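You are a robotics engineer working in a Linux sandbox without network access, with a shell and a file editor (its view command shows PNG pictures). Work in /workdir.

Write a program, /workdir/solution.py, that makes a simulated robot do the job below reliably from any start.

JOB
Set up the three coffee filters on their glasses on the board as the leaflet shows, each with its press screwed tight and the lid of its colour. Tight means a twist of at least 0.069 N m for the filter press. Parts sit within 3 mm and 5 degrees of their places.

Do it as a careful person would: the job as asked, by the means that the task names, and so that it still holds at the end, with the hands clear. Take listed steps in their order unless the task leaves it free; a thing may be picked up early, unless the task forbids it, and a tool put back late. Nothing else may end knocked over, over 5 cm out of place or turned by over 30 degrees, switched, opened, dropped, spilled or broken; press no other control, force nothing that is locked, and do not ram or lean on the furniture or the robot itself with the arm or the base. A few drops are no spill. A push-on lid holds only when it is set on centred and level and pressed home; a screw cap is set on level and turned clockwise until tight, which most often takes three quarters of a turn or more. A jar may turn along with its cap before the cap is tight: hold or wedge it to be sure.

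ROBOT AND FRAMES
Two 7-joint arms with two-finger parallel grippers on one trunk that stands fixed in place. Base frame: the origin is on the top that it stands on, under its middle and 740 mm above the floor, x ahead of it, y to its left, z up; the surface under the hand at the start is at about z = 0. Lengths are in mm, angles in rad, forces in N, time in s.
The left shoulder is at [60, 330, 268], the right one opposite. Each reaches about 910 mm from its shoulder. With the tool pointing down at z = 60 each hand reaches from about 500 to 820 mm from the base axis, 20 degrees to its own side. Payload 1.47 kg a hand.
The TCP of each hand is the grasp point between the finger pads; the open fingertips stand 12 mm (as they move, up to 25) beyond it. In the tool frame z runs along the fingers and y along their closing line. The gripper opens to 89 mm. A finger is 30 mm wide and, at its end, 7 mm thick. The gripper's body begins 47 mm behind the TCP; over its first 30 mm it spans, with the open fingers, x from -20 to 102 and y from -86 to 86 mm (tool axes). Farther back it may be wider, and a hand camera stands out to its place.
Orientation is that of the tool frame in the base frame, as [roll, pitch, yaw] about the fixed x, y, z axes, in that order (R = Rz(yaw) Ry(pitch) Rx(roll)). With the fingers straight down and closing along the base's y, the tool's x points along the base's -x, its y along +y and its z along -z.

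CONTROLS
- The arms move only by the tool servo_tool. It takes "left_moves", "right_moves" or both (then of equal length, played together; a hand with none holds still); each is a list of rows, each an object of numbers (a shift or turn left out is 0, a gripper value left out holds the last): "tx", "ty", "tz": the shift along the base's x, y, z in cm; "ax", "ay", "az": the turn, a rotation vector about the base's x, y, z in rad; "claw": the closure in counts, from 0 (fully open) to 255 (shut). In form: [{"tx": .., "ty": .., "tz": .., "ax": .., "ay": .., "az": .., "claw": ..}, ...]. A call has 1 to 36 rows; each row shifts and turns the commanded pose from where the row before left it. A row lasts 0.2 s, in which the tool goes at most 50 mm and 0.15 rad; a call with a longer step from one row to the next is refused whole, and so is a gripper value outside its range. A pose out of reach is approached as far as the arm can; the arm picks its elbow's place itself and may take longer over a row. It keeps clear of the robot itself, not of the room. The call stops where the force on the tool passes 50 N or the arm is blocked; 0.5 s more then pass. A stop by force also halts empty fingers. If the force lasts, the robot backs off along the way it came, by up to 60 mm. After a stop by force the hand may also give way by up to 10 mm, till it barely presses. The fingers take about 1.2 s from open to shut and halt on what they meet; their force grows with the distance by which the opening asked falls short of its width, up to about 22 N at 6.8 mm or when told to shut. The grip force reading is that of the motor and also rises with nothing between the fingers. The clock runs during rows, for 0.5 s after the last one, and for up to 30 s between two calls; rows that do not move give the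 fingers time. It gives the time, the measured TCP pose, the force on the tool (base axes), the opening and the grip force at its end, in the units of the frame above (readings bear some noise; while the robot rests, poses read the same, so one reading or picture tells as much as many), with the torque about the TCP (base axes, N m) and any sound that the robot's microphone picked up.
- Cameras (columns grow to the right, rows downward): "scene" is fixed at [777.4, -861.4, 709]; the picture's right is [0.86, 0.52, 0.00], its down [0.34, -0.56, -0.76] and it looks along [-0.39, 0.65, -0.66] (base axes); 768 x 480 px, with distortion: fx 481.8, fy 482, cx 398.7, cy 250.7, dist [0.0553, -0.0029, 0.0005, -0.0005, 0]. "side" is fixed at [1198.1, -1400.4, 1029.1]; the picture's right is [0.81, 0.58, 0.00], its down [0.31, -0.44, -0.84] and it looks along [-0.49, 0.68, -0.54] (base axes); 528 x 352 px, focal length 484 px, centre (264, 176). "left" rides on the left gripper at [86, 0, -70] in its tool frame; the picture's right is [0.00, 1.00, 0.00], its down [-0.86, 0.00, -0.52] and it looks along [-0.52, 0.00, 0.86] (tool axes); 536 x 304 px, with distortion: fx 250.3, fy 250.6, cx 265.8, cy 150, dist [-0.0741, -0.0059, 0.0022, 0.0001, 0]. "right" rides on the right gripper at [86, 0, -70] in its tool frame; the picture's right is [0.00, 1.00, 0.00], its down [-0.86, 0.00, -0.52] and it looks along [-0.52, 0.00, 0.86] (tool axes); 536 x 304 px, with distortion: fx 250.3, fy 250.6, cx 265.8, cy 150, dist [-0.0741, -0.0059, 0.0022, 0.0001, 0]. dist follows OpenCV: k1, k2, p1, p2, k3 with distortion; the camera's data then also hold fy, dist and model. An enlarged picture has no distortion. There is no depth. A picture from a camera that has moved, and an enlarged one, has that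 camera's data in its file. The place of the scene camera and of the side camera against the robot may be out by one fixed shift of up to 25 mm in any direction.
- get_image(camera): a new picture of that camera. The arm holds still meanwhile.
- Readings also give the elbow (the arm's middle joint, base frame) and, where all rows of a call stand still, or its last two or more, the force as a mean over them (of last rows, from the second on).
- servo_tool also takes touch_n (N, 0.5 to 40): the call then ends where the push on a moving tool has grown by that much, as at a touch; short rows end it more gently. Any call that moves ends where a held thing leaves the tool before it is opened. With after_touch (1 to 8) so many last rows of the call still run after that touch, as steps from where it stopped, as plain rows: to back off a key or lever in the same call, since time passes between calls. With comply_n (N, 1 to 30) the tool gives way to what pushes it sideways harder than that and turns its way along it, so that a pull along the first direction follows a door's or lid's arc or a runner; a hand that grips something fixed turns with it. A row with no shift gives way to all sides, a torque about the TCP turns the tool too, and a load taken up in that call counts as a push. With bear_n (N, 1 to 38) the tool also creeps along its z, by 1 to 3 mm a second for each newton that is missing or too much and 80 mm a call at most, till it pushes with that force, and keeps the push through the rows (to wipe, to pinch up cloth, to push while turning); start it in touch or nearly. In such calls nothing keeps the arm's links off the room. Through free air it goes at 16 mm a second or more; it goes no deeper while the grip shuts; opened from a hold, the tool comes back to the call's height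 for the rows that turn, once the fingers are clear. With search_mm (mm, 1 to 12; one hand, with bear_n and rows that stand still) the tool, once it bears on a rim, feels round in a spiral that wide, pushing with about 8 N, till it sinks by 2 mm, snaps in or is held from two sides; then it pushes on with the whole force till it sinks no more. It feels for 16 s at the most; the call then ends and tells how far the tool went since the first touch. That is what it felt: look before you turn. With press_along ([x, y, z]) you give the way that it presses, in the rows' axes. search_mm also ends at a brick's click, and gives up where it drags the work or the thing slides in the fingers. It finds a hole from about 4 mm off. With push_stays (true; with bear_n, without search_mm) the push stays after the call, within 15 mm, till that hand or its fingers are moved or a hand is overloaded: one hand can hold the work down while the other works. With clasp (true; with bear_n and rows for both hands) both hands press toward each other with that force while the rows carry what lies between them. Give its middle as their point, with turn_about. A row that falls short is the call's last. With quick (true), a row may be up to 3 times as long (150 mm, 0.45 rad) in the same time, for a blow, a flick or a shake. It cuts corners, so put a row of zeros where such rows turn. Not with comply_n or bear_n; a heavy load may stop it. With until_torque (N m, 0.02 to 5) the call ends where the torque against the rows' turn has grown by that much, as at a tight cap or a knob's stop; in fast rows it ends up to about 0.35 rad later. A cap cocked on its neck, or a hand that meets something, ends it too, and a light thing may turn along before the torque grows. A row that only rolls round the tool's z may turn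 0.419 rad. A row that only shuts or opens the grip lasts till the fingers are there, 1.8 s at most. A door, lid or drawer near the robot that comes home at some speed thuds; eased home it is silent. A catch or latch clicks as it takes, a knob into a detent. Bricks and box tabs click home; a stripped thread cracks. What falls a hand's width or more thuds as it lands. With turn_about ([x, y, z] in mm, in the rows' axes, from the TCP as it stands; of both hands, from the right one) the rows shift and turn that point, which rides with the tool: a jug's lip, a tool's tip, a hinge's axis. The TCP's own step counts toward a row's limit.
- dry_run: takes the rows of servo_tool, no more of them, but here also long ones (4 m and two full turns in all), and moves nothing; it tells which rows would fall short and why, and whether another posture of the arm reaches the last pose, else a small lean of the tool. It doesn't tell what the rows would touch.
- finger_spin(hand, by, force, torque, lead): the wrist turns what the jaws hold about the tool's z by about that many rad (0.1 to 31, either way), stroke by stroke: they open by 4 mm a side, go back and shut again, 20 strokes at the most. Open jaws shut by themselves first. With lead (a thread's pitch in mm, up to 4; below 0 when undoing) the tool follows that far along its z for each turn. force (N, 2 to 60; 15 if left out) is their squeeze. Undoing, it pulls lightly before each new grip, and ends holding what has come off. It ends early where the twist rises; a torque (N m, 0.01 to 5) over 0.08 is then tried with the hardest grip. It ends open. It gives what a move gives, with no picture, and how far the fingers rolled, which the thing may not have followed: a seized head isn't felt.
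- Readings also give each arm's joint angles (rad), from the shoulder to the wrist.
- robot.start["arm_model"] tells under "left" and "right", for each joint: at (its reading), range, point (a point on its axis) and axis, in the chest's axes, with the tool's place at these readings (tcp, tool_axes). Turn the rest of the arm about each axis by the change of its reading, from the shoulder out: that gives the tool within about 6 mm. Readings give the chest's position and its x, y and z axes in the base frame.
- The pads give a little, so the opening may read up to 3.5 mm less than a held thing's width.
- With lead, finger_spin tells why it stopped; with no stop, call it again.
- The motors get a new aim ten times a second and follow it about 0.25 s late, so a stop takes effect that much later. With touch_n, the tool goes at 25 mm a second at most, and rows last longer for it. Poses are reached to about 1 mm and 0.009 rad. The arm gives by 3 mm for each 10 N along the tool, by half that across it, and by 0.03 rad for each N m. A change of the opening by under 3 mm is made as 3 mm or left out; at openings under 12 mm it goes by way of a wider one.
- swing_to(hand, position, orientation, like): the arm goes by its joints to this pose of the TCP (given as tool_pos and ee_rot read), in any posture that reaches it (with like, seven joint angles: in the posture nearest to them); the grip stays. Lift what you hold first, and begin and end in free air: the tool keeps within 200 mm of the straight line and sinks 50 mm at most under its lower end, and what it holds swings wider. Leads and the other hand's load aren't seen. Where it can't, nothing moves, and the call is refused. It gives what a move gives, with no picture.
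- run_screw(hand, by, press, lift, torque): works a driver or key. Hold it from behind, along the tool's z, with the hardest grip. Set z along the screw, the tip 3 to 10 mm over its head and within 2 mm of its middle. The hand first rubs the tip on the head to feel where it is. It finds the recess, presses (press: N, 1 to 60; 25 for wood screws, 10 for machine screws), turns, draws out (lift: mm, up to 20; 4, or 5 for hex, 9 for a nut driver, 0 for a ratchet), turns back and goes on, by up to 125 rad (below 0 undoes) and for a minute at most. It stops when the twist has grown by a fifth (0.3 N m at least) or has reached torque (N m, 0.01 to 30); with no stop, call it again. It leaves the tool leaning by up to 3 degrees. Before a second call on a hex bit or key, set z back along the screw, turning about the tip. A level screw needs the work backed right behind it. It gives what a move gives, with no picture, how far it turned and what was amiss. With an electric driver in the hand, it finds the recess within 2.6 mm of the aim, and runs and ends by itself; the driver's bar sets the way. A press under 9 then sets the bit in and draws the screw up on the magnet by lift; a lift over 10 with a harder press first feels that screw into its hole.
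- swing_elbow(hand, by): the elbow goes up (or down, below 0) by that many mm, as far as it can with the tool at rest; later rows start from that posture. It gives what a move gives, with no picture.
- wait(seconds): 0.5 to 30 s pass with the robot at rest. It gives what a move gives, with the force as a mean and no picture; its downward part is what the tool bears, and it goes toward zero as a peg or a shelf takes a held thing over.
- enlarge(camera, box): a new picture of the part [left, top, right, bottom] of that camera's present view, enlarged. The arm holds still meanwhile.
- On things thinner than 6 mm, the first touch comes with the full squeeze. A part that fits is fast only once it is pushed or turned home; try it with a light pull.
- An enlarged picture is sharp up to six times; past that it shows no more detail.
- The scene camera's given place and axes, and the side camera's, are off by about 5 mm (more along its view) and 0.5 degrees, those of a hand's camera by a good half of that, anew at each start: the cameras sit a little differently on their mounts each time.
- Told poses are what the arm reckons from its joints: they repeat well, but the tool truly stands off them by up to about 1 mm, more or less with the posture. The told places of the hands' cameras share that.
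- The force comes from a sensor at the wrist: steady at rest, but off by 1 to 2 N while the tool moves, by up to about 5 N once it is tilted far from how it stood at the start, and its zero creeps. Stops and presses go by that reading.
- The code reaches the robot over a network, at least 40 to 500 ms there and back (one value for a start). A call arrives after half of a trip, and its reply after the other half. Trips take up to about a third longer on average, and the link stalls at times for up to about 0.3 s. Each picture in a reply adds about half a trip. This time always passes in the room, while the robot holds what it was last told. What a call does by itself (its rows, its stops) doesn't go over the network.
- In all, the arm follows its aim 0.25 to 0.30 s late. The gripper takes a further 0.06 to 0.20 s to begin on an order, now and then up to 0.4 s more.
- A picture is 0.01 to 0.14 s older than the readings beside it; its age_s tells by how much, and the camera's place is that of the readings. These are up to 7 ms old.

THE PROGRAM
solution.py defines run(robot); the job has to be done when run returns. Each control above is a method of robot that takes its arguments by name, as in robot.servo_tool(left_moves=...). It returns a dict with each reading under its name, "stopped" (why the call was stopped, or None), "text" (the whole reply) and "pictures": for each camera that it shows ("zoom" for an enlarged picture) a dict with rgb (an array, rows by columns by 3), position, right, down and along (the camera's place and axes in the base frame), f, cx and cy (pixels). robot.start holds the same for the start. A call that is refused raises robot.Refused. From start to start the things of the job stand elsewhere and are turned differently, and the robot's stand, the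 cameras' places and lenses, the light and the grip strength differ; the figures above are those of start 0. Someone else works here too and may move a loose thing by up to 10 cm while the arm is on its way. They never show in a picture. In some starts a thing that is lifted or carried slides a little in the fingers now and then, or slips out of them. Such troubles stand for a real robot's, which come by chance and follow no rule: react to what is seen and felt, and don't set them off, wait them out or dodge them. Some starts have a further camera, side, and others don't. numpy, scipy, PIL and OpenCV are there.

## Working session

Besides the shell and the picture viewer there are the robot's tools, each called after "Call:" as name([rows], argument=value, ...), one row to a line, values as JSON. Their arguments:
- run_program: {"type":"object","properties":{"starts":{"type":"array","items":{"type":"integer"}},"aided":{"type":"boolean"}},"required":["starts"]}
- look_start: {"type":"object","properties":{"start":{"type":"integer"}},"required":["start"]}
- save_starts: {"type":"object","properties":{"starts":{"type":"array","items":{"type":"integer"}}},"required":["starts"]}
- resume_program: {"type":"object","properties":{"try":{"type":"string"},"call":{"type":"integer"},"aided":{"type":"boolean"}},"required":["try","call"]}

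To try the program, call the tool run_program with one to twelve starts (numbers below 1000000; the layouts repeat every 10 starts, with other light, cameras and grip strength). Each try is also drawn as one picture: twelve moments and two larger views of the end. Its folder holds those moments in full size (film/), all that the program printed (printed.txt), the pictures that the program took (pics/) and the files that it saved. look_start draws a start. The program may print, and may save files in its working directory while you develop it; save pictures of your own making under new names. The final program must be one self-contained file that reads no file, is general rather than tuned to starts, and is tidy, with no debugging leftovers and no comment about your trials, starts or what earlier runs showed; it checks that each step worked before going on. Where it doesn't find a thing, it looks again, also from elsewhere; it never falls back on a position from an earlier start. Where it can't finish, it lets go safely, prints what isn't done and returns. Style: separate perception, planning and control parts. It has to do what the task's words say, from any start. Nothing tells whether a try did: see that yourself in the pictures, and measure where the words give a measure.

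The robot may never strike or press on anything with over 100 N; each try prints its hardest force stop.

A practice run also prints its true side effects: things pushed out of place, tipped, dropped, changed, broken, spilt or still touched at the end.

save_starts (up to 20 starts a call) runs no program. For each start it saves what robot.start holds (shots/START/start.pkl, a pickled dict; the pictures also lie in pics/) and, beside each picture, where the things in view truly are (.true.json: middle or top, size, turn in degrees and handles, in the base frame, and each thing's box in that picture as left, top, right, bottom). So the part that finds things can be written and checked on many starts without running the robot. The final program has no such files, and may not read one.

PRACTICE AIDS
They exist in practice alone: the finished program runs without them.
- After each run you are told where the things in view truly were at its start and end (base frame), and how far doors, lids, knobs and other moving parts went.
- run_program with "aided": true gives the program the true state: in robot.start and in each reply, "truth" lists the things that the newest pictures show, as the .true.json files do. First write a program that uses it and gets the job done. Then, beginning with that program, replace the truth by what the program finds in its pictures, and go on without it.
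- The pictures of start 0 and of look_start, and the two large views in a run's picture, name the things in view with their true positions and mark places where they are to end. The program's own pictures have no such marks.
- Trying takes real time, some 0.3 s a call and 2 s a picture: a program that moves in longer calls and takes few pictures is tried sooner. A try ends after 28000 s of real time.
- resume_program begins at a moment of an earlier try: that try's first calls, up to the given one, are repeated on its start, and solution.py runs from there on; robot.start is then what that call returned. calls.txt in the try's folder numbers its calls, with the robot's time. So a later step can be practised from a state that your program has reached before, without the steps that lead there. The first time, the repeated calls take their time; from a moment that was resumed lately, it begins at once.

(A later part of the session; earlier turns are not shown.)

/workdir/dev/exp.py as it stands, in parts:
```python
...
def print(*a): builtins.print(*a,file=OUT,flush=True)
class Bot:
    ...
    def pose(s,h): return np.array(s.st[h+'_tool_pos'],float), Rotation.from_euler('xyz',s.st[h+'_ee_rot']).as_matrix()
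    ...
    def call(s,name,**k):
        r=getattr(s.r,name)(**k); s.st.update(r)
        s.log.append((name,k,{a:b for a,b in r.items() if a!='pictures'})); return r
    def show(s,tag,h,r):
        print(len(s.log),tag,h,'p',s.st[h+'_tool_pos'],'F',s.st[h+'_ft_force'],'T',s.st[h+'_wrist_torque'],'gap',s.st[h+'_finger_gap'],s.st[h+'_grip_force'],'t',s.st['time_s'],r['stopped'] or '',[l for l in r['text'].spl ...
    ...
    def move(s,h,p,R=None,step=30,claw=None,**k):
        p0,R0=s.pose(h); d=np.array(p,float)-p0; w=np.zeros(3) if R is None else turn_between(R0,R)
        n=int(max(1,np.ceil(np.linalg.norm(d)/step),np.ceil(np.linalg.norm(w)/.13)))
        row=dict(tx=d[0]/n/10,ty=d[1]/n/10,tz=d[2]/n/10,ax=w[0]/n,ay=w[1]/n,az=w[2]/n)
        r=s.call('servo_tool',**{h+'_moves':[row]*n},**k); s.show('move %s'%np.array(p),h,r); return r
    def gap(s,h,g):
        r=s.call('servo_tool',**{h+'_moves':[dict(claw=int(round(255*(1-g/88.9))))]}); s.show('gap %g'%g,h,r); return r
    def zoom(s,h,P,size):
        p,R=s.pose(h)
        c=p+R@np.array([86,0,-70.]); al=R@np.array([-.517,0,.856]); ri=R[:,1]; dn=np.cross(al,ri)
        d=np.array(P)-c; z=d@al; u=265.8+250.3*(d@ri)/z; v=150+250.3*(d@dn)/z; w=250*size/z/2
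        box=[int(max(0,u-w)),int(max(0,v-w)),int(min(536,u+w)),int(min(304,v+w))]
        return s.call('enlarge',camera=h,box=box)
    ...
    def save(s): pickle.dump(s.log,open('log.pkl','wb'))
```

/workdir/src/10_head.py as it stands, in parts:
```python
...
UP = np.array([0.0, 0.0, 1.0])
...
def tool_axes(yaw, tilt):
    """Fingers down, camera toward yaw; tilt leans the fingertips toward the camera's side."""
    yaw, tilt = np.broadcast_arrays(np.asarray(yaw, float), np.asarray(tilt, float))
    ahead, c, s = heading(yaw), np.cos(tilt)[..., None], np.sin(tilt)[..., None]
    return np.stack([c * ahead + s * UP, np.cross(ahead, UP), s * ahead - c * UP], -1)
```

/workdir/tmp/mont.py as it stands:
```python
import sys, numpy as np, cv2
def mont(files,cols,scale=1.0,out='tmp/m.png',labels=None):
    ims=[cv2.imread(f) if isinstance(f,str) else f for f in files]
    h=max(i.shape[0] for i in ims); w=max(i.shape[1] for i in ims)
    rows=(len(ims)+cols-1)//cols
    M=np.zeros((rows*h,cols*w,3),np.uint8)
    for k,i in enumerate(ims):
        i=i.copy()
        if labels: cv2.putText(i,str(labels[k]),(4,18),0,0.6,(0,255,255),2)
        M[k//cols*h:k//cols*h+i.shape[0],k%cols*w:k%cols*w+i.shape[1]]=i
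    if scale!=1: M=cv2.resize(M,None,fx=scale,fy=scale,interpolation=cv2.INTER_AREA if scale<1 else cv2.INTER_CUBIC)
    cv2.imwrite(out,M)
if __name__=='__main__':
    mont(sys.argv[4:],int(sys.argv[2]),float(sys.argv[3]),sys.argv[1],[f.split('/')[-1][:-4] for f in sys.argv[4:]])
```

View /workdir/tmp/a.png

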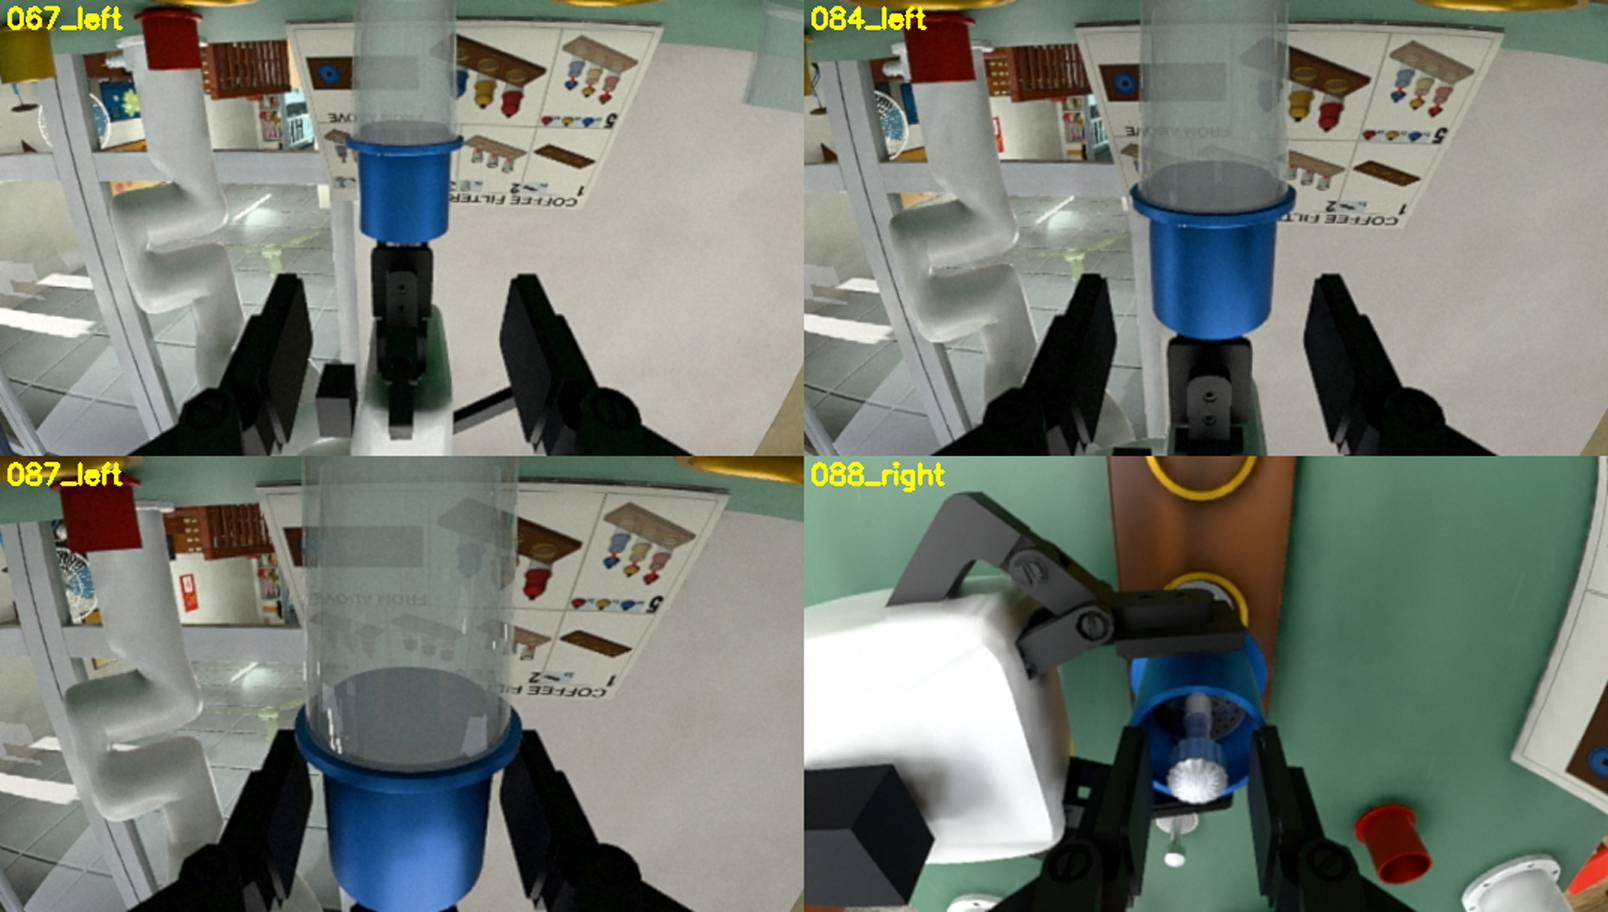

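View /workdir/tmp/b.png

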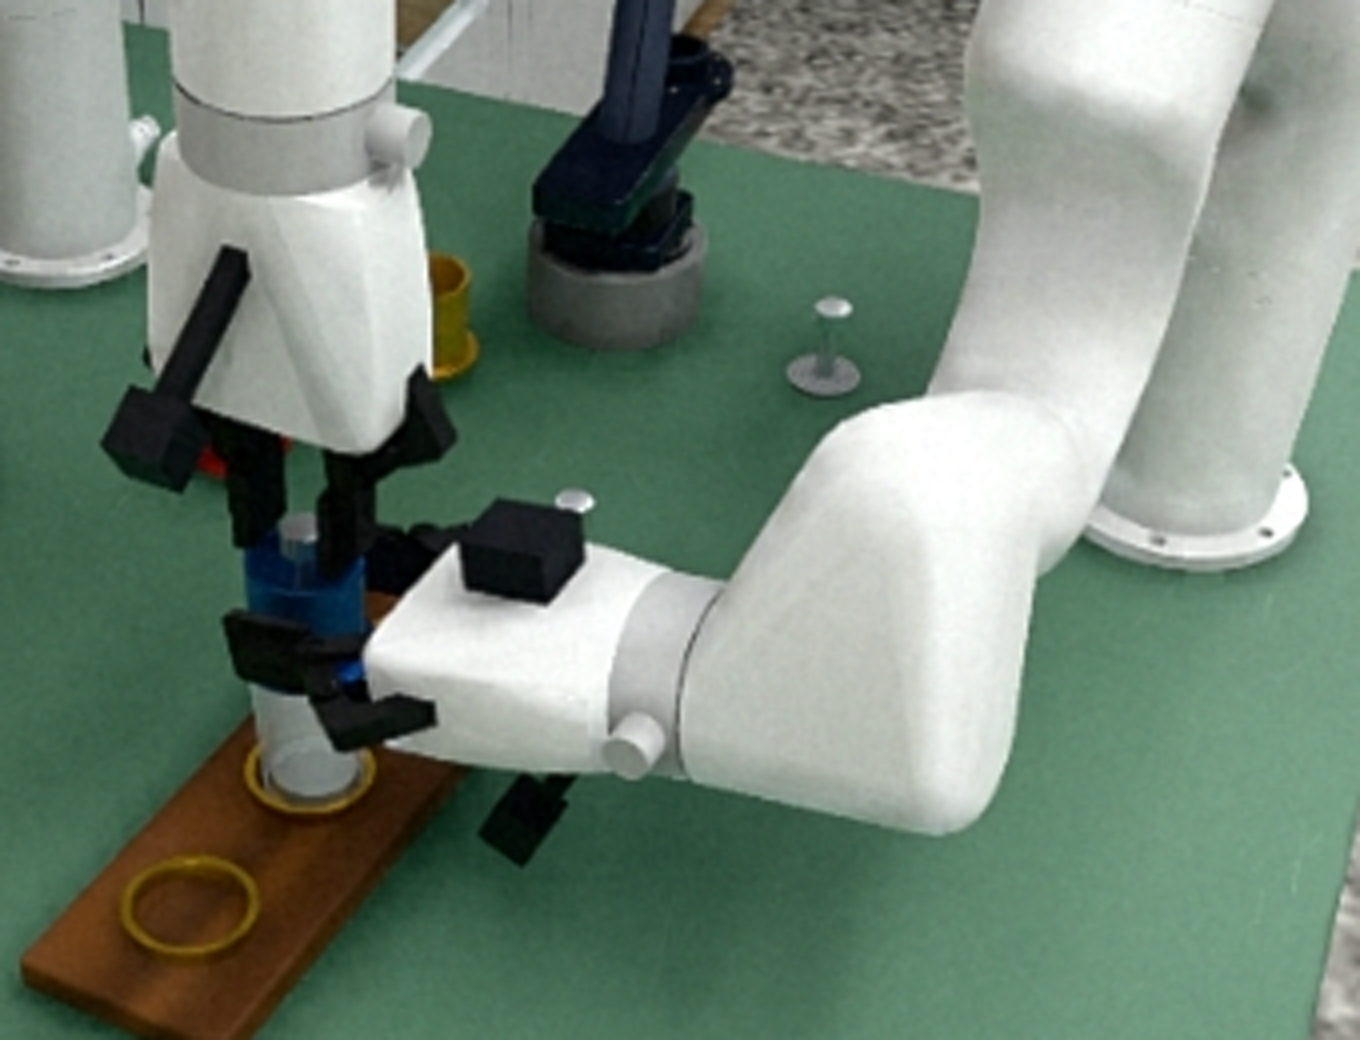

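```bash
cd /workdir && tail -25 runs/013_start3/calls.txt | head -16; cat > dev/e7.py <<'E'
def run(robot):
    b=Bot(robot); A=np.array; h='right'; o='left'
    ring=A([453.6,25.4,0.])
    def state():
        b.call('get_image',camera=h); T=[t for t in b.st['truth'] if np.linalg.norm((A(t['centre'])-ring)[:2])<10]; print('      ',[(t['name'],t['centre'],t['yaw'],t['tilt'],t['foot_top_z']) for t in T][1:],'tool yaw %.1f'%np.degrees(b.st['right_ee_rot'][2]))
    def go(tag,rows,**k):
        r=b.call('servo_tool',right_moves=rows,**k); b.show(tag,h,r); print('          holder',b.st['left_ft_force'],b.st['left_wrist_torque'],'yaw',b.st['right_ee_rot'][2]); return r
    try:
        b.gap(o,0); state()
        go('back',[dict(az=.3)]*2)
        for s in range(10):
            go('shut',[dict(claw=255)])
            r=go('turn',[dict(az=-.2,tz=-.003)]*13,until_torque=.05); state()
            if r['stopped']: break
            go('back',[dict(claw=163)]+[dict(az=.4,tz=.003)]*6+[dict(az=.2)])
        go('rest',[dict()]*3)
        go('back',[dict(claw=163)]); go('rest',[dict()]*3)
        b.move(h,ring+UP*172,tool_axes(.5,0)); go('rest',[dict()]*3); state()
        go('shut',[dict(claw=255)]); go('rest',[dict()]*3)
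        for i in range(24):
            go('step',[dict(az=-.03)]*2+[dict()]*3)
            if i%3==2: state()
        for i in range(12):
            go('undo',[dict(az=.02)]*2+[dict()]*3)
            if i%3==2: state()
    finally:
        b.save()
E
cat src/10_head.py src/40_kin.py dev/am3.py dev/exp.py dev/e7.py > solution.py
```

```text
64 74.2 s dry_run
65 74.4 s dry_run
66 74.5 s dry_run
67 74.7 s dry_run
68 74.9 s dry_run
69 75.0 s dry_run
70 75.2 s dry_run
71 76.7 s servo_tool
72 76.9 s get_image
73 79.3 s servo_tool
74 79.4 s get_image
75 79.6 s get_image
76 79.9 s enlarge
77 80.1 s get_image
78 80.4 s dry_run
79 80.5 s dry_run
```

Call:
resume_program(try="013_start3", call=76, aided=true)

```text
start 3: the program ran to its end; ended at 219 s after 90 calls; force stops 0; side effects: drip press is still touched; drip cup blue is still touched; picture: runs/014_start3/film.png
truly, at the start (base frame, mm): serving board middle [454.0, 25.0, 14.0], turned 174.0 degrees; small glass middle [606.0, -102.0, 38.0], turned 174.0 degrees; red filter cup middle [219.0, -132.0, 27.0], turned -170.0 degrees; red filter lid middle [763.0, 179.0, 21.0], turned 153.0 degrees; small glass middle [712.0, -56.0, 38.0], turned -165.0 degrees; gold filter cup middle [97.0, -76.0, 27.0], turned -175.0 degrees; gold filter lid middle [703.0, 47.0, 21.0], turned 157.0 degrees; small glass middle [857.0, -19.0, 38.0], turned -166.0 degrees; blue filter cup middle [346.0, -146.0, 27.0], turned -180.0 degrees; blue filter lid middle [833.0, 76.0, 21.0], turned -170.0 degrees; filter press middle [237.0, -26.0, 23.0], turned 168.0 degrees; filter press middle [245.0, 68.0, 23.0], turned -163.0 degrees; filter press middle [25.0, 133.0, 23.0], turned 173.0 degrees;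 leaflet middle [500.0, -335.0, 133.0], turned -180.0 degrees
truly, at the end (base frame, mm): serving board middle [454.0, 25.0, 14.0], turned 174.0 degrees; small glass middle [453.0, 26.0, 58.0], turned -164.0 degrees; red filter cup middle [219.0, -132.0, 27.0], turned -170.0 degrees; red filter lid middle [763.0, 179.0, 21.0], turned 153.0 degrees; small glass middle [712.0, -56.0, 38.0], turned -165.0 degrees; gold filter cup middle [97.0, -76.0, 27.0], turned -175.0 degrees; gold filter lid middle [703.0, 47.0, 21.0], turned 157.0 degrees; small glass middle [857.0, -19.0, 38.0], turned -166.0 degrees; blue filter cup middle [453.0, 26.0, 116.0], turned -168.0 degrees; blue filter lid middle [833.0, 76.0, 21.0], turned -170.0 degrees; filter press middle [454.0, 26.0, 134.0], turned 180.0 degrees; filter press middle [245.0, 68.0, 23.0], turned -163.0 degrees; filter press middle [25.0, 133.0, 23.0], turned 173.0 degrees; leaflet middle [500.0, -335.0, 133.0], turned -180.0 degrees
```

```bash
cd /workdir; cat runs/014_start3/out.txt | sed "s/small glass/G/;s/blue filter cup/C/;s/filter press/P/" | cut -c1-230
```

```text
1 gap 0 left p [454.8, 33.7, 124.9] F [5.9, -1.5, 2.1] T [0.31, 0.12, -0.91] gap 48.5 27.3 t 82.0  []
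       [('G', [454.0, 27.0, 58.0], -164.0, 0, [20.0, 95.0]), ('C', [454.0, 26.0, 116.0], -168.0, 0, [89.0, 143.0]), ('P', [454.0, 26.0, 137.0], 154.0, 0, [114.0, 160.0])] tool yaw -5.3
3 back right p [454.1, 24.8, 173.0] F [-0.4, -0.5, 0.4] T [0.06, -0.08, 0.0] gap 31.4 0.1 t 83.3  []
          holder [5.8, -1.5, 1.8] [0.29, 0.12, -0.89] yaw 0.506
4 shut right p [452.8, 24.8, 172.9] F [-1.1, 0.7, 0.2] T [0.08, -0.08, 0.0] gap 18.9 27.9 t 84.8  []
          holder [6.5, -2.3, 1.7] [0.3, 0.13, -0.91] yaw 0.505
5 turn right p [453.7, 25.8, 173.4] F [1.1, 3.0, 0.2] T [0.13, -0.01, 0.01] gap 18.9 28.2 t 88.0  []
          holder [4.3, -4.5, 3.0] [0.34, -0.1, -0.93] yaw -2.101
       [('G', [453.0, 26.0, 58.0], -164.0, 1, [20.0, 96.0]), ('C', [453.0, 24.0, 117.0], -168.0, 0, [90.0, 144.0]), ('P', [452.0, 24.0, 137.0], 5.0, 0, [114.0, 160.0])] tool yaw -120.4
7 back right p [453.3, 25.5, 173.6] F [-0.4, -0.4, 0.3] T [0.06, -0.07, 0.0] gap 31.4 0.2 t 90.9  []
          holder [5.5, -1.8, 1.5] [0.28, 0.11, -0.87] yaw 0.509
8 shut right p [453.4, 25.3, 173.4] F [0.0, -0.6, 0.7] T [-0.01, -0.08, -0.02] gap 18.9 28.1 t 92.4  []
          holder [5.2, -1.5, 1.5] [0.28, 0.1, -0.86] yaw 0.499
9 turn right p [453.8, 25.4, 172.8] F [2.0, 2.6, 0.3] T [0.07, -0.02, 0.01] gap 18.9 27.8 t 97.4  []
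          holder [3.7, -4.3, 2.3] [0.39, -0.05, -0.95] yaw -2.099
       [('G', [453.0, 26.0, 58.0], -164.0, 0, [20.0, 95.0]), ('C', [453.0, 25.0, 117.0], -168.0, 0, [89.0, 144.0]), ('P', [453.0, 25.0, 136.0], -144.0, 0, [113.0, 159.0])] tool yaw -120.3
11 back right p [453.3, 25.2, 173.8] F [-0.6, -0.4, 0.6] T [0.06, -0.1, -0.01] gap 31.4 0.0 t 100.3  []
          holder [5.6, -1.9, 1.6] [0.29, 0.11, -0.88] yaw 0.51
12 shut right p [453.4, 25.0, 173.6] F [-0.7, -0.3, 0.5] T [0.04, -0.1, 0.01] gap 18.9 28.1 t 101.7  []
          holder [5.6, -1.9, 1.6] [0.29, 0.11, -0.89] yaw 0.508
13 turn right p [454.0, 25.3, 173.5] F [1.7, 2.4, 0.3] T [0.04, -0.08, 0.01] gap 18.9 27.1 t 105.4  []
          holder [3.4, -4.1, 2.4] [0.38, -0.04, -0.9] yaw -2.101
       [('G', [453.0, 26.0, 58.0], -164.0, 0, [20.0, 95.0]), ('C', [453.0, 25.0, 117.0], -168.0, 0, [89.0, 144.0]), ('P', [453.0, 25.0, 136.0], 66.0, 0, [113.0, 159.0])] tool yaw -120.4
15 back right p [453.6, 25.2, 173.6] F [-0.5, -0.1, 0.3] T [0.01, -0.07, 0.0] gap 31.4 0.2 t 108.3  []
          holder [5.8, -2.4, 1.8] [0.33, 0.11, -0.91] yaw 0.506
16 shut right p [453.7, 25.2, 173.6] F [-0.8, -0.1, 0.2] T [0.0, -0.13, 0.0] gap 18.9 28.5 t 109.6  []
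          holder [5.8, -2.2, 1.7] [0.31, 0.1, -0.93] yaw 0.504
17 turn right p [453.9, 25.3, 173.3] F [2.1, 1.9, 0.4] T [0.07, -0.08, 0.01] gap 18.9 28.1 t 114.5  []
          holder [3.0, -3.9, 1.7] [0.33, -0.04, -0.92] yaw -2.094
       [('G', [453.0, 26.0, 58.0], -164.0, 0, [20.0, 95.0]), ('C', [453.0, 25.0, 116.0], -168.0, 0, [89.0, 144.0]), ('P', [453.0, 25.0, 136.0], -82.0, 0, [112.0, 159.0])] tool yaw -120.0
19 back right p [453.3, 25.5, 173.2] F [-0.6, 0.0, 0.3] T [0.01, -0.08, -0.01] gap 31.4 0.1 t 117.4  []
          holder [5.7, -1.7, 1.6] [0.29, 0.11, -0.89] yaw 0.508
20 shut right p [453.4, 25.2, 173.0] F [-0.3, -0.3, 0.4] T [-0.05, -0.09, 0.0] gap 18.9 28.3 t 118.9  []
          holder [5.5, -1.3, 1.3] [0.24, 0.11, -0.91] yaw 0.504
21 turn right p [453.8, 25.8, 173.0] F [2.3, 2.2, 0.3] T [0.15, -0.01, 0.01] gap 18.9 27.8 t 123.4  []
          holder [3.4, -3.8, 3.5] [0.27, -0.07, -0.97] yaw -2.098
       [('G', [453.0, 26.0, 58.0], -164.0, 0, [20.0, 95.0]), ('C', [453.0, 25.0, 117.0], -168.0, 0, [90.0, 144.0]), ('P', [453.0, 25.0, 136.0], 128.0, 0, [113.0, 159.0])] tool yaw -120.2
23 back right p [453.1, 25.1, 173.7] F [-0.1, -0.1, 0.3] T [0.02, -0.01, -0.01] gap 32.6 0.2 t 126.1  []
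          holder [5.8, -1.9, 1.7] [0.3, 0.12, -0.91] yaw 0.506
24 shut right p [453.3, 25.0, 173.6] F [-0.3, -0.4, 0.2] T [0.02, -0.08, -0.01] gap 18.9 27.8 t 127.6  []
          holder [5.5, -1.6, 1.9] [0.33, 0.11, -0.89] yaw 0.504
25 turn right p [453.9, 25.6, 173.2] F [1.6, 2.6, 0.1] T [0.07, -0.09, 0.0] gap 18.9 27.8 t 132.4  []
          holder [4.0, -4.2, 1.9] [0.31, -0.01, -0.97] yaw -2.098
       [('G', [453.0, 26.0, 58.0], -164.0, 0, [20.0, 96.0]), ('C', [453.0, 25.0, 116.0], -168.0, 0, [89.0, 144.0]), ('P', [453.0, 25.0, 135.0], -21.0, 0, [112.0, 158.0])] tool yaw -120.2
27 back right p [453.3, 24.9, 173.5] F [-0.4, -0.2, 0.4] T [0.04, -0.06, 0.0] gap 31.4 0.0 t 135.2  []
          holder [5.8, -2.2, 1.4] [0.27, 0.12, -0.91] yaw 0.51
28 shut right p [453.1, 24.9, 173.6] F [-0.6, 0.4, 0.4] T [0.0, -0.05, 0.01] gap 18.9 28.0 t 136.7  []
          holder [5.9, -2.2, 1.3] [0.25, 0.12, -0.91] yaw 0.51
29 turn right p [453.7, 25.6, 173.6] F [1.5, 2.4, 0.3] T [0.11, -0.07, 0.01] gap 18.9 28.1 t 139.9  []
          holder [4.0, -4.5, 2.1] [0.38, -0.04, -0.99] yaw -2.103
       [('G', [453.0, 26.0, 58.0], -164.0, 0, [20.0, 96.0]), ('C', [452.0, 24.0, 117.0], -168.0, 0, [89.0, 144.0]), ('P', [452.0, 24.0, 135.0], -170.0, 0, [112.0, 158.0])] tool yaw -120.5
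31 back right p [453.5, 24.6, 173.5] F [-0.7, 0.2, 0.2] T [-0.02, -0.1, -0.01] gap 31.4 0.1 t 142.9  []
          holder [5.7, -2.1, 1.5] [0.28, 0.12, -0.9] yaw 0.506
32 shut right p [453.4, 24.7, 173.5] F [-0.7, -0.2, 0.0] T [0.07, -0.09, 0.0] gap 18.9 27.7 t 144.4  []
          holder [5.7, -2.2, 1.4] [0.28, 0.12, -0.88] yaw 0.503
33 turn right p [453.3, 25.0, 173.4] F [-0.5, 0.7, 0.2] T [-0.03, -0.08, -0.09] gap 18.9 28.0 t 145.7 stopped in row 3 (right hand): the torque grew by the amount asked; the commanded pose is now the measured one ['stopped in row 
          holder [5.8, -2.8, 1.7] [0.35, 0.1, -0.83] yaw 0.126
       [('G', [453.0, 26.0, 58.0], -164.0, 0, [20.0, 95.0]), ('C', [454.0, 26.0, 116.0], -168.0, 0, [89.0, 144.0]), ('P', [454.0, 26.0, 134.0], 168.0, 0, [111.0, 158.0])] tool yaw 7.2
35 rest right p [453.2, 25.1, 173.4] F [-0.3, 0.4, 0.2] T [0.0, -0.1, -0.09] gap 18.9 28.1 t 147.2  []
          holder [5.7, -2.7, 1.5] [0.32, 0.11, -0.86] yaw 0.126
36 back right p [453.2, 25.1, 173.4] F [-0.8, 0.0, 0.2] T [0.0, -0.11, 0.0] gap 31.4 0.1 t 148.5  []
          holder [5.9, -2.4, 1.7] [0.32, 0.11, -0.92] yaw 0.126
37 rest right p [453.2, 25.1, 173.4] F [-0.7, 0.0, 0.4] T [0.0, -0.1, 0.0] gap 31.4 0.1 t 149.8  []
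          holder [6.1, -2.1, 1.7] [0.32, 0.12, -0.94] yaw 0.126
38 move [453.6  25.4 172. ] right p [453.2, 25.7, 172.1] F [-0.6, -0.4, 0.3] T [0.07, -0.09, -0.01] gap 31.4 0.0 t 151.1  []
39 rest right p [453.2, 25.9, 172.2] F [-0.7, -0.2, 0.0] T [0.03, -0.1, 0.0] gap 31.4 0.1 t 152.3  []
          holder [5.9, -2.3, 1.5] [0.29, 0.12, -0.92] yaw 0.494
       [('G', [453.0, 26.0, 58.0], -164.0, 0, [20.0, 95.0]), ('C', [454.0, 26.0, 116.0], -168.0, 0, [89.0, 144.0]), ('P', [454.0, 26.0, 134.0], 168.0, 0, [111.0, 158.0])] tool yaw 28.3
41 shut right p [453.4, 25.6, 172.2] F [0.2, -1.3, 0.3] T [0.06, -0.07, -0.04] gap 18.9 27.9 t 154.1  []
          holder [5.4, -1.3, 1.6] [0.28, 0.11, -0.9] yaw 0.501
42 rest right p [453.4, 25.6, 172.2] F [0.2, -1.3, 0.3] T [0.02, -0.1, -0.04] gap 18.9 27.7 t 155.4  []
          holder [5.2, -1.4, 1.5] [0.28, 0.11, -0.89] yaw 0.501
43 step right p [453.3, 25.6, 172.2] F [-0.5, -0.8, 0.4] T [0.04, -0.14, 0.09] gap 18.9 28.4 t 157.1  []
          holder [5.4, -1.5, 1.5] [0.25, 0.1, -1.03] yaw 0.44
44 step right p [453.3, 25.6, 172.2] F [-0.9, -0.3, 0.4] T [0.0, -0.17, 0.11] gap 18.9 27.8 t 158.7  []
          holder [5.7, -1.7, 1.5] [0.27, 0.11, -1.05] yaw 0.382
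45 step right p [453.3, 25.6, 172.2] F [-0.5, -0.5, 0.6] T [0.05, -0.1, 0.11] gap 18.9 27.6 t 160.4  []
          holder [5.7, -2.1, 1.5] [0.28, 0.11, -1.04] yaw 0.321
       [('G', [453.0, 26.0, 58.0], -164.0, 0, [20.0, 95.0]), ('C', [454.0, 26.0, 116.0], -168.0, 0, [89.0, 144.0]), ('P', [454.0, 26.0, 134.0], 158.0, 0, [111.0, 158.0])] tool yaw 18.4
47 step right p [453.4, 25.6, 172.2] F [-0.6, -0.3, 0.6] T [0.03, -0.11, 0.12] gap 18.9 27.8 t 162.3  []
          holder [5.9, -2.0, 1.4] [0.26, 0.11, -1.07] yaw 0.265
48 step right p [453.3, 25.7, 172.2] F [-0.7, -0.1, 0.8] T [0.01, -0.14, 0.17] gap 18.9 27.8 t 164.0  []
          holder [5.7, -2.2, 1.4] [0.27, 0.12, -1.11] yaw 0.206
49 step right p [453.3, 25.7, 172.2] F [-0.5, 0.1, 0.8] T [-0.01, -0.05, 0.14] gap 18.9 28.2 t 165.7  []
          holder [6.1, -2.1, 1.6] [0.28, 0.12, -1.08] yaw 0.147
       [('G', [453.0, 26.0, 58.0], -164.0, 0, [20.0, 95.0]), ('C', [454.0, 26.0, 116.0], -168.0, 0, [89.0, 144.0]), ('P', [454.0, 26.0, 134.0], 153.0, 0, [111.0, 158.0])] tool yaw 8.4
51 step right p [453.3, 25.8, 172.1] F [-0.8, -0.1, 0.8] T [0.03, -0.1, 0.09] gap 18.9 27.4 t 167.6  []
          holder [6.1, -2.2, 1.4] [0.25, 0.12, -1.04] yaw 0.085
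52 step right p [453.4, 25.8, 172.1] F [-0.6, -0.2, 0.6] T [0.04, -0.13, 0.12] gap 18.9 27.7 t 169.3  []
          holder [5.5, -2.3, 1.6] [0.28, 0.11, -1.03] yaw 0.024
53 step right p [453.3, 25.9, 172.1] F [-0.5, -0.1, 0.7] T [0.01, -0.09, 0.16] gap 18.9 28.0 t 171.0  []
          holder [5.8, -2.2, 1.4] [0.25, 0.12, -1.1] yaw -0.035
       [('G', [453.0, 26.0, 58.0], -164.0, 0, [20.0, 95.0]), ('C', [454.0, 26.0, 116.0], -168.0, 0, [89.0, 144.0]), ('P', [454.0, 26.0, 134.0], 153.0, 0, [111.0, 158.0])] tool yaw -2.0
55 step right p [453.4, 26.0, 172.1] F [-0.2, -0.2, 0.6] T [0.02, -0.08, 0.14] gap 18.9 27.8 t 172.9  []
          holder [5.6, -2.2, 1.6] [0.29, 0.12, -1.07] yaw -0.093
56 step right p [453.3, 26.0, 172.1] F [-0.9, 0.1, 0.3] T [0.02, -0.1, 0.14] gap 18.9 28.3 t 174.5  []
          holder [6.3, -2.2, 1.4] [0.26, 0.12, -1.09] yaw -0.153
57 step right p [453.5, 26.0, 172.1] F [-0.4, -0.2, 0.5] T [0.02, -0.12, 0.1] gap 18.9 27.0 t 176.2  []
          holder [5.6, -2.5, 1.5] [0.32, 0.12, -1.04] yaw -0.218
       [('G', [453.0, 26.0, 58.0], -164.0, 0, [20.0, 95.0]), ('C', [454.0, 26.0, 116.0], -168.0, 0, [89.0, 144.0]), ('P', [454.0, 26.0, 134.0], 153.0, 0, [111.0, 158.0])] tool yaw -12.5
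59 step right p [453.4, 26.2, 172.1] F [-0.8, -0.3, 0.7] T [0.08, -0.09, 0.09] gap 18.9 28.0 t 178.2  []
          holder [6.1, -2.5, 1.6] [0.29, 0.13, -1.02] yaw -0.274
60 step right p [453.5, 26.2, 172.1] F [-0.5, -0.1, 0.3] T [0.03, -0.1, 0.13] gap 18.9 28.1 t 179.8  []
          holder [5.8, -2.3, 1.6] [0.29, 0.12, -1.06] yaw -0.335
61 step right p [453.5, 26.2, 172.2] F [-0.9, -0.1, 0.3] T [0.02, -0.13, 0.19] gap 18.9 27.9 t 181.5  []
          holder [5.9, -2.2, 1.5] [0.28, 0.12, -1.1] yaw -0.396
       [('G', [453.0, 26.0, 58.0], -164.0, 0, [20.0, 95.0]), ('C', [454.0, 26.0, 116.0], -168.0, 0, [89.0, 144.0]), ('P', [454.0, 26.0, 134.0], 153.0, 0, [111.0, 158.0])] tool yaw -22.7
63 step right p [453.5, 26.1, 172.1] F [-1.0, 0.2, 0.1] T [0.14, -0.09, 0.13] gap 18.9 28.2 t 183.5  []
          holder [6.2, -3.0, 1.6] [0.28, 0.14, -1.04] yaw -0.454
64 step right p [453.7, 26.1, 172.1] F [-0.5, 0.0, 0.3] T [0.05, -0.1, 0.11] gap 18.9 28.2 t 185.2  []
          holder [5.8, -2.6, 1.5] [0.29, 0.11, -1.04] yaw -0.518
65 step right p [453.7, 26.2, 172.1] F [-0.9, 0.0, 0.4] T [0.05, -0.15, 0.11] gap 18.9 27.9 t 186.9  []
          holder [6.0, -2.6, 1.5] [0.29, 0.12, -1.06] yaw -0.574
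       [('G', [453.0, 26.0, 58.0], -164.0, 0, [20.0, 95.0]), ('C', [454.0, 26.0, 116.0], -168.0, 0, [89.0, 144.0]), ('P', [454.0, 26.0, 134.0], 153.0, 0, [111.0, 158.0])] tool yaw -32.9
67 step right p [453.7, 26.3, 172.1] F [-0.6, -0.4, 0.5] T [0.07, -0.13, 0.14] gap 18.9 27.5 t 188.8  []
          holder [5.7, -2.2, 1.5] [0.28, 0.11, -1.06] yaw -0.634
68 step right p [453.8, 26.3, 172.1] F [-0.4, 0.0, 0.1] T [0.01, -0.12, 0.14] gap 18.9 28.3 t 190.5  []
          holder [5.6, -2.5, 1.3] [0.26, 0.11, -1.08] yaw -0.693
69 step right p [453.7, 26.1, 172.2] F [-0.7, 1.3, 0.4] T [0.17, -0.13, 0.14] gap 18.9 27.7 t 192.2  []
          holder [6.1, -4.0, 1.3] [0.26, 0.15, -1.09] yaw -0.756
       [('G', [453.0, 26.0, 58.0], -164.0, 0, [20.0, 95.0]), ('C', [454.0, 25.0, 116.0], -168.0, 0, [89.0, 144.0]), ('P', [454.0, 25.0, 134.0], 153.0, 0, [111.0, 158.0])] tool yaw -43.3
71 step right p [453.7, 26.0, 172.1] F [0.1, 0.5, 0.3] T [0.08, -0.14, 0.12] gap 18.9 27.6 t 194.1  []
          holder [5.2, -2.7, 1.3] [0.26, 0.1, -1.08] yaw -0.817
72 step right p [453.5, 26.1, 172.1] F [-0.1, 1.6, 0.1] T [0.03, -0.19, 0.1] gap 18.9 28.0 t 195.8  []
          holder [4.9, -3.3, 1.6] [0.32, 0.09, -1.02] yaw -0.878
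73 step right p [453.6, 25.9, 172.1] F [0.3, 1.7, 0.2] T [0.02, -0.11, 0.1] gap 18.9 27.9 t 197.4  []
          holder [5.0, -3.5, 1.3] [0.28, 0.1, -1.03] yaw -0.939
       [('G', [453.0, 26.0, 58.0], -164.0, 0, [20.0, 95.0]), ('C', [453.0, 25.0, 116.0], -168.0, 0, [89.0, 144.0]), ('P', [453.0, 25.0, 134.0], 153.0, 0, [111.0, 158.0])] tool yaw -53.8
75 undo right p [453.7, 25.9, 172.1] F [0.9, 1.5, 0.5] T [0.07, -0.21, -0.13] gap 18.9 28.1 t 199.4  []
          holder [4.0, -3.4, 1.9] [0.31, 0.1, -0.79] yaw -0.906
76 undo right p [453.8, 26.1, 172.1] F [0.5, 0.8, 0.5] T [0.05, -0.12, -0.13] gap 18.9 27.7 t 201.0  []
          holder [4.4, -3.0, 1.5] [0.32, 0.07, -0.78] yaw -0.864
77 undo right p [453.6, 26.0, 172.1] F [0.5, 0.5, 0.4] T [0.08, -0.15, -0.12] gap 18.9 27.6 t 202.7  []
          holder [4.6, -2.5, 1.6] [0.29, 0.09, -0.81] yaw -0.826
       [('G', [453.0, 26.0, 58.0], -164.0, 0, [20.0, 95.0]), ('C', [453.0, 26.0, 116.0], -168.0, 0, [89.0, 144.0]), ('P', [454.0, 26.0, 134.0], 159.0, 0, [111.0, 158.0])] tool yaw -47.3
79 undo right p [453.8, 26.1, 172.1] F [0.5, 0.6, 0.3] T [0.06, -0.08, -0.12] gap 18.9 28.0 t 204.6  []
          holder [4.8, -2.7, 1.4] [0.29, 0.06, -0.81] yaw -0.78
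80 undo right p [453.9, 26.2, 172.1] F [-0.2, 0.2, 0.4] T [0.08, -0.11, -0.11] gap 18.9 27.9 t 206.3  []
          holder [5.3, -2.4, 1.4] [0.29, 0.08, -0.8] yaw -0.747
81 undo right p [453.7, 25.9, 172.1] F [0.5, 0.9, 0.5] T [0.03, -0.1, -0.09] gap 18.9 28.2 t 208.0  []
          holder [4.6, -2.9, 1.3] [0.28, 0.07, -0.82] yaw -0.705
       [('G', [453.0, 26.0, 58.0], -164.0, 0, [20.0, 95.0]), ('C', [454.0, 26.0, 116.0], -168.0, 0, [89.0, 144.0]), ('P', [454.0, 25.0, 134.0], 166.0, 0, [111.0, 158.0])] tool yaw -40.4
83 undo right p [453.9, 26.2, 172.1] F [0.1, 0.4, 0.3] T [0.02, -0.06, -0.08] gap 18.9 27.7 t 209.9  []
          holder [5.3, -2.4, 1.5] [0.29, 0.08, -0.82] yaw -0.667
84 undo right p [453.6, 25.9, 172.1] F [0.5, 0.5, 0.2] T [0.05, -0.08, -0.07] gap 18.9 28.2 t 211.6  []
          holder [4.7, -2.6, 1.7] [0.32, 0.07, -0.84] yaw -0.625
85 undo right p [453.8, 26.1, 172.1] F [-0.2, 0.3, 0.1] T [0.01, -0.1, -0.05] gap 18.9 27.8 t 213.4  []
          holder [5.4, -2.2, 1.6] [0.32, 0.09, -0.86] yaw -0.578
       [('G', [453.0, 26.0, 58.0], -164.0, 0, [20.0, 95.0]), ('C', [454.0, 26.0, 116.0], -168.0, 0, [89.0, 144.0]), ('P', [454.0, 26.0, 134.0], 173.0, 0, [111.0, 158.0])] tool yaw -33.1
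87 undo right p [453.8, 26.1, 172.2] F [-0.3, 0.1, 0.6] T [0.03, -0.06, -0.05] gap 18.9 27.8 t 215.3  []
          holder [5.7, -2.1, 1.6] [0.31, 0.1, -0.88] yaw -0.544
88 undo right p [453.9, 26.1, 172.2] F [-0.2, -0.2, 0.4] T [0.05, -0.03, -0.04] gap 18.9 28.4 t 217.0  []
          holder [5.9, -2.2, 1.6] [0.3, 0.11, -0.89] yaw -0.501
89 undo right p [453.5, 25.8, 172.2] F [0.1, 0.4, 0.4] T [0.06, -0.13, -0.02] gap 18.9 28.1 t 218.7  []
          holder [4.8, -2.4, 1.6] [0.3, 0.09, -0.86] yaw -0.466
       [('G', [453.0, 26.0, 58.0], -164.0, 0, [20.0, 95.0]), ('C', [453.0, 26.0, 116.0], -168.0, 0, [89.0, 144.0]), ('P', [454.0, 26.0, 134.0], 180.0, 0, [111.0, 158.0])] tool yaw -26.7
```

```bash
cd /workdir && tail -3 runs/014_start3/calls.txt; cat > dev/e8.py <<'E'
def run(robot):
    b=Bot(robot); A=np.array; h='right'; o='left'
    ring=A([453.6,25.6,0.])
    def state():
        b.call('get_image',camera=h); T=[t for t in b.st['truth'] if np.linalg.norm((A(t['centre'])-ring)[:2])<10]; print('      ',[(t['name'],t['centre'],t['yaw'],t['tilt'],t['foot_top_z']) for t in T][1:],'tool yaw %.1f'%np.degrees(b.st['right_ee_rot'][2]))
    def go(tag,rows,**k):
        r=b.call('servo_tool',right_moves=rows,**k); b.show(tag,h,r); return r
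    try:
        b.gap(h,32); b.gap(o,64); p,R=b.pose(o); b.move(o,p-70*R[:,2],R); state()
        b.move(h,ring+UP*192,tool_axes(.5,0)); b.gap(h,0); b.zoom(o,ring+UP*140,80)
        go('touch',[dict(tz=-.2)]*10,touch_n=3); b.zoom(o,ring+UP*140,80)
        for F in (15,25,34):
            go('bear',[dict()]*4,bear_n=F)
            for i in range(3):
                go('step',[dict(az=-.04)]*4+[dict()]*3,bear_n=F)
            state(); b.zoom(o,ring+UP*140,80)
        go('lift',[dict(tz=.5)]*8); state()
    finally:
        b.save()
E
cat src/10_head.py src/40_kin.py dev/am3.py dev/exp.py dev/e8.py > solution.py
```

```text
164 217.0 s servo_tool
165 218.7 s servo_tool
166 218.8 s get_image
```

Call:
resume_program(try="014_start3", call=166, aided=true)

```text
start 3: the program ran to its end; ended at 257 s after 29 calls; force stops 0; side effects: none; picture: runs/015_start3/film.png
truly, at the start (base frame, mm): serving board middle [454.0, 25.0, 14.0], turned 174.0 degrees; small glass middle [606.0, -102.0, 38.0], turned 174.0 degrees; red filter cup middle [219.0, -132.0, 27.0], turned -170.0 degrees; red filter lid middle [763.0, 179.0, 21.0], turned 153.0 degrees; small glass middle [712.0, -56.0, 38.0], turned -165.0 degrees; gold filter cup middle [97.0, -76.0, 27.0], turned -175.0 degrees; gold filter lid middle [703.0, 47.0, 21.0], turned 157.0 degrees; small glass middle [857.0, -19.0, 38.0], turned -166.0 degrees; blue filter cup middle [346.0, -146.0, 27.0], turned -180.0 degrees; blue filter lid middle [833.0, 76.0, 21.0], turned -170.0 degrees; filter press middle [237.0, -26.0, 23.0], turned 168.0 degrees; filter press middle [245.0, 68.0, 23.0], turned -163.0 degrees; filter press middle [25.0, 133.0, 23.0], turned 173.0 degrees; leaflet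 middle [500.0, -335.0, 133.0], turned -180.0 degrees
truly, at the end (base frame, mm): serving board middle [454.0, 25.0, 14.0], turned 174.0 degrees; small glass middle [454.0, 27.0, 58.0], turned -173.0 degrees; red filter cup middle [219.0, -132.0, 27.0], turned -170.0 degrees; red filter lid middle [763.0, 179.0, 21.0], turned 153.0 degrees; small glass middle [712.0, -56.0, 38.0], turned -165.0 degrees; gold filter cup middle [97.0, -76.0, 27.0], turned -175.0 degrees; gold filter lid middle [703.0, 47.0, 21.0], turned 157.0 degrees; small glass middle [857.0, -19.0, 38.0], turned -166.0 degrees; blue filter cup middle [453.0, 27.0, 116.0], turned 179.0 degrees; blue filter lid middle [833.0, 76.0, 21.0], turned -170.0 degrees; filter press middle [453.0, 27.0, 134.0], turned 140.0 degrees; filter press middle [245.0, 68.0, 23.0], turned -163.0 degrees; filter press middle [25.0, 133.0, 23.0], turned 173.0 degrees; leaflet middle [500.0, -335.0, 133.0], turned -180.0 degrees
```

```bash
cd /workdir; cat runs/015_start3/out.txt | sed "s/small glass/G/;s/blue filter cup/C/;s/filter press/P/" | cut -c1-330; python3 tmp/mont.py tmp/a.png 3 1 runs/015_start3/pics/*zoom.png
```

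```text
1 gap 32 right p [453.5, 25.8, 172.1] F [-0.6, -0.3, 0.2] T [0.04, -0.09, -0.01] gap 31.4 0.1 t 220.0  []
2 gap 64 left p [455.1, 33.3, 125.0] F [5.6, -2.1, 1.7] T [0.31, 0.12, -0.87] gap 64.0 0.1 t 221.3  []
3 move [462.45 101.84 137.17] left p [461.8, 101.9, 137.5] F [6.1, -2.0, 1.3] T [0.25, 0.14, -0.94] gap 64.0 0.0 t 222.6  []
       [('G', [453.0, 26.0, 58.0], -164.0, 0, [20.0, 95.0]), ('C', [454.0, 26.0, 116.0], -168.0, 0, [89.0, 143.0]), ('P', [454.0, 26.0, 134.0], -180.0, 0, [111.0, 157.0])] tool yaw -26.3
5 move [453.6  25.6 192. ] right p [453.5, 25.8, 192.0] F [-0.7, -0.1, 0.2] T [0.03, -0.11, -0.01] gap 31.4 0.1 t 225.1  []
6 gap 0 right p [453.4, 25.9, 191.8] F [-0.4, -0.2, 0.4] T [0.04, -0.06, -0.01] gap 0.0 22.5 t 226.5  []
8 touch right p [453.3, 26.2, 182.1] F [-0.7, -0.5, 0.9] T [0.08, -0.09, -0.01] gap 0.0 22.5 t 228.8 stopped in row 7 (right hand): the force on the tool changed by as much as was asked; the commanded pose now lies on the row's line, as far along as the tool got ["stopped in row 7 (right hand): the force on the tool changed by a
10 bear right p [455.1, 27.5, 182.3] F [-3.0, -1.9, 16.0] T [-0.06, 0.05, -0.01] gap 0.0 22.5 t 230.6  []
11 step right p [454.8, 27.9, 182.2] F [-2.6, -1.9, 14.6] T [-0.05, 0.07, 0.0] gap 0.0 21.9 t 232.7  []
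12 step right p [454.8, 27.7, 182.1] F [-2.9, -2.0, 14.4] T [-0.01, 0.04, 0.04] gap 0.0 21.6 t 234.8  []
13 step right p [454.9, 27.6, 182.0] F [-2.1, -1.8, 15.8] T [-0.07, 0.09, 0.03] gap 0.0 22.2 t 236.8  []
       [('G', [453.0, 27.0, 58.0], -167.0, 0, [20.0, 95.0]), ('C', [454.0, 28.0, 116.0], -172.0, 0, [89.0, 143.0]), ('P', [454.0, 28.0, 134.0], 163.0, 0, [111.0, 157.0])] tool yaw 1.2
16 bear right p [456.4, 28.6, 182.2] F [-4.2, -2.9, 26.0] T [-0.14, 0.14, 0.04] gap 0.0 22.1 t 238.8  []
17 step right p [456.6, 28.6, 182.2] F [-3.7, -3.1, 26.1] T [-0.09, 0.23, 0.07] gap 0.0 21.9 t 240.8  []
18 step right p [456.4, 28.1, 182.2] F [-3.0, -3.3, 24.1] T [-0.05, 0.21, 0.07] gap 0.0 21.9 t 243.0  []
19 step right p [457.1, 28.8, 182.3] F [-3.2, -3.1, 25.6] T [-0.07, 0.1, 0.08] gap 0.0 22.1 t 245.1  []
       [('G', [454.0, 28.0, 58.0], -168.0, 1, [19.0, 96.0]), ('C', [456.0, 30.0, 117.0], -176.0, 1, [88.0, 145.0]), ('P', [456.0, 30.0, 134.0], 146.0, 1, [111.0, 158.0])] tool yaw -25.9
22 bear right p [457.9, 29.7, 182.6] F [-3.9, -4.2, 33.8] T [-0.06, 0.22, 0.1] gap 0.0 21.7 t 247.1  []
23 step right p [458.9, 29.5, 182.6] F [-3.4, -3.8, 33.3] T [-0.11, 0.18, 0.11] gap 0.0 22.6 t 249.1  []
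24 step right p [459.1, 30.0, 182.7] F [-2.6, -4.3, 33.2] T [-0.1, 0.14, 0.12] gap 0.0 22.3 t 251.2  []
25 step right p [459.4, 29.7, 182.6] F [-2.9, -4.1, 34.4] T [-0.14, 0.09, 0.1] gap 0.0 22.2 t 253.3  []
       [('G', [454.0, 28.0, 58.0], -173.0, 3, [19.0, 98.0]), ('C', [456.0, 31.0, 117.0], 180.0, 3, [88.0, 146.0]), ('P', [457.0, 32.0, 135.0], 141.0, 3, [111.0, 159.0])] tool yaw -53.8
28 lift right p [453.3, 25.5, 197.9] F [-0.7, -0.1, 0.5] T [0.01, -0.1, -0.01] gap 0.0 22.7 t 256.3  []
       [('G', [454.0, 27.0, 58.0], -173.0, 0, [20.0, 95.0]), ('C', [453.0, 27.0, 116.0], 179.0, 0, [89.0, 143.0]), ('P', [453.0, 27.0, 134.0], 140.0, 0, [111.0, 157.0])] tool yaw -53.8
```

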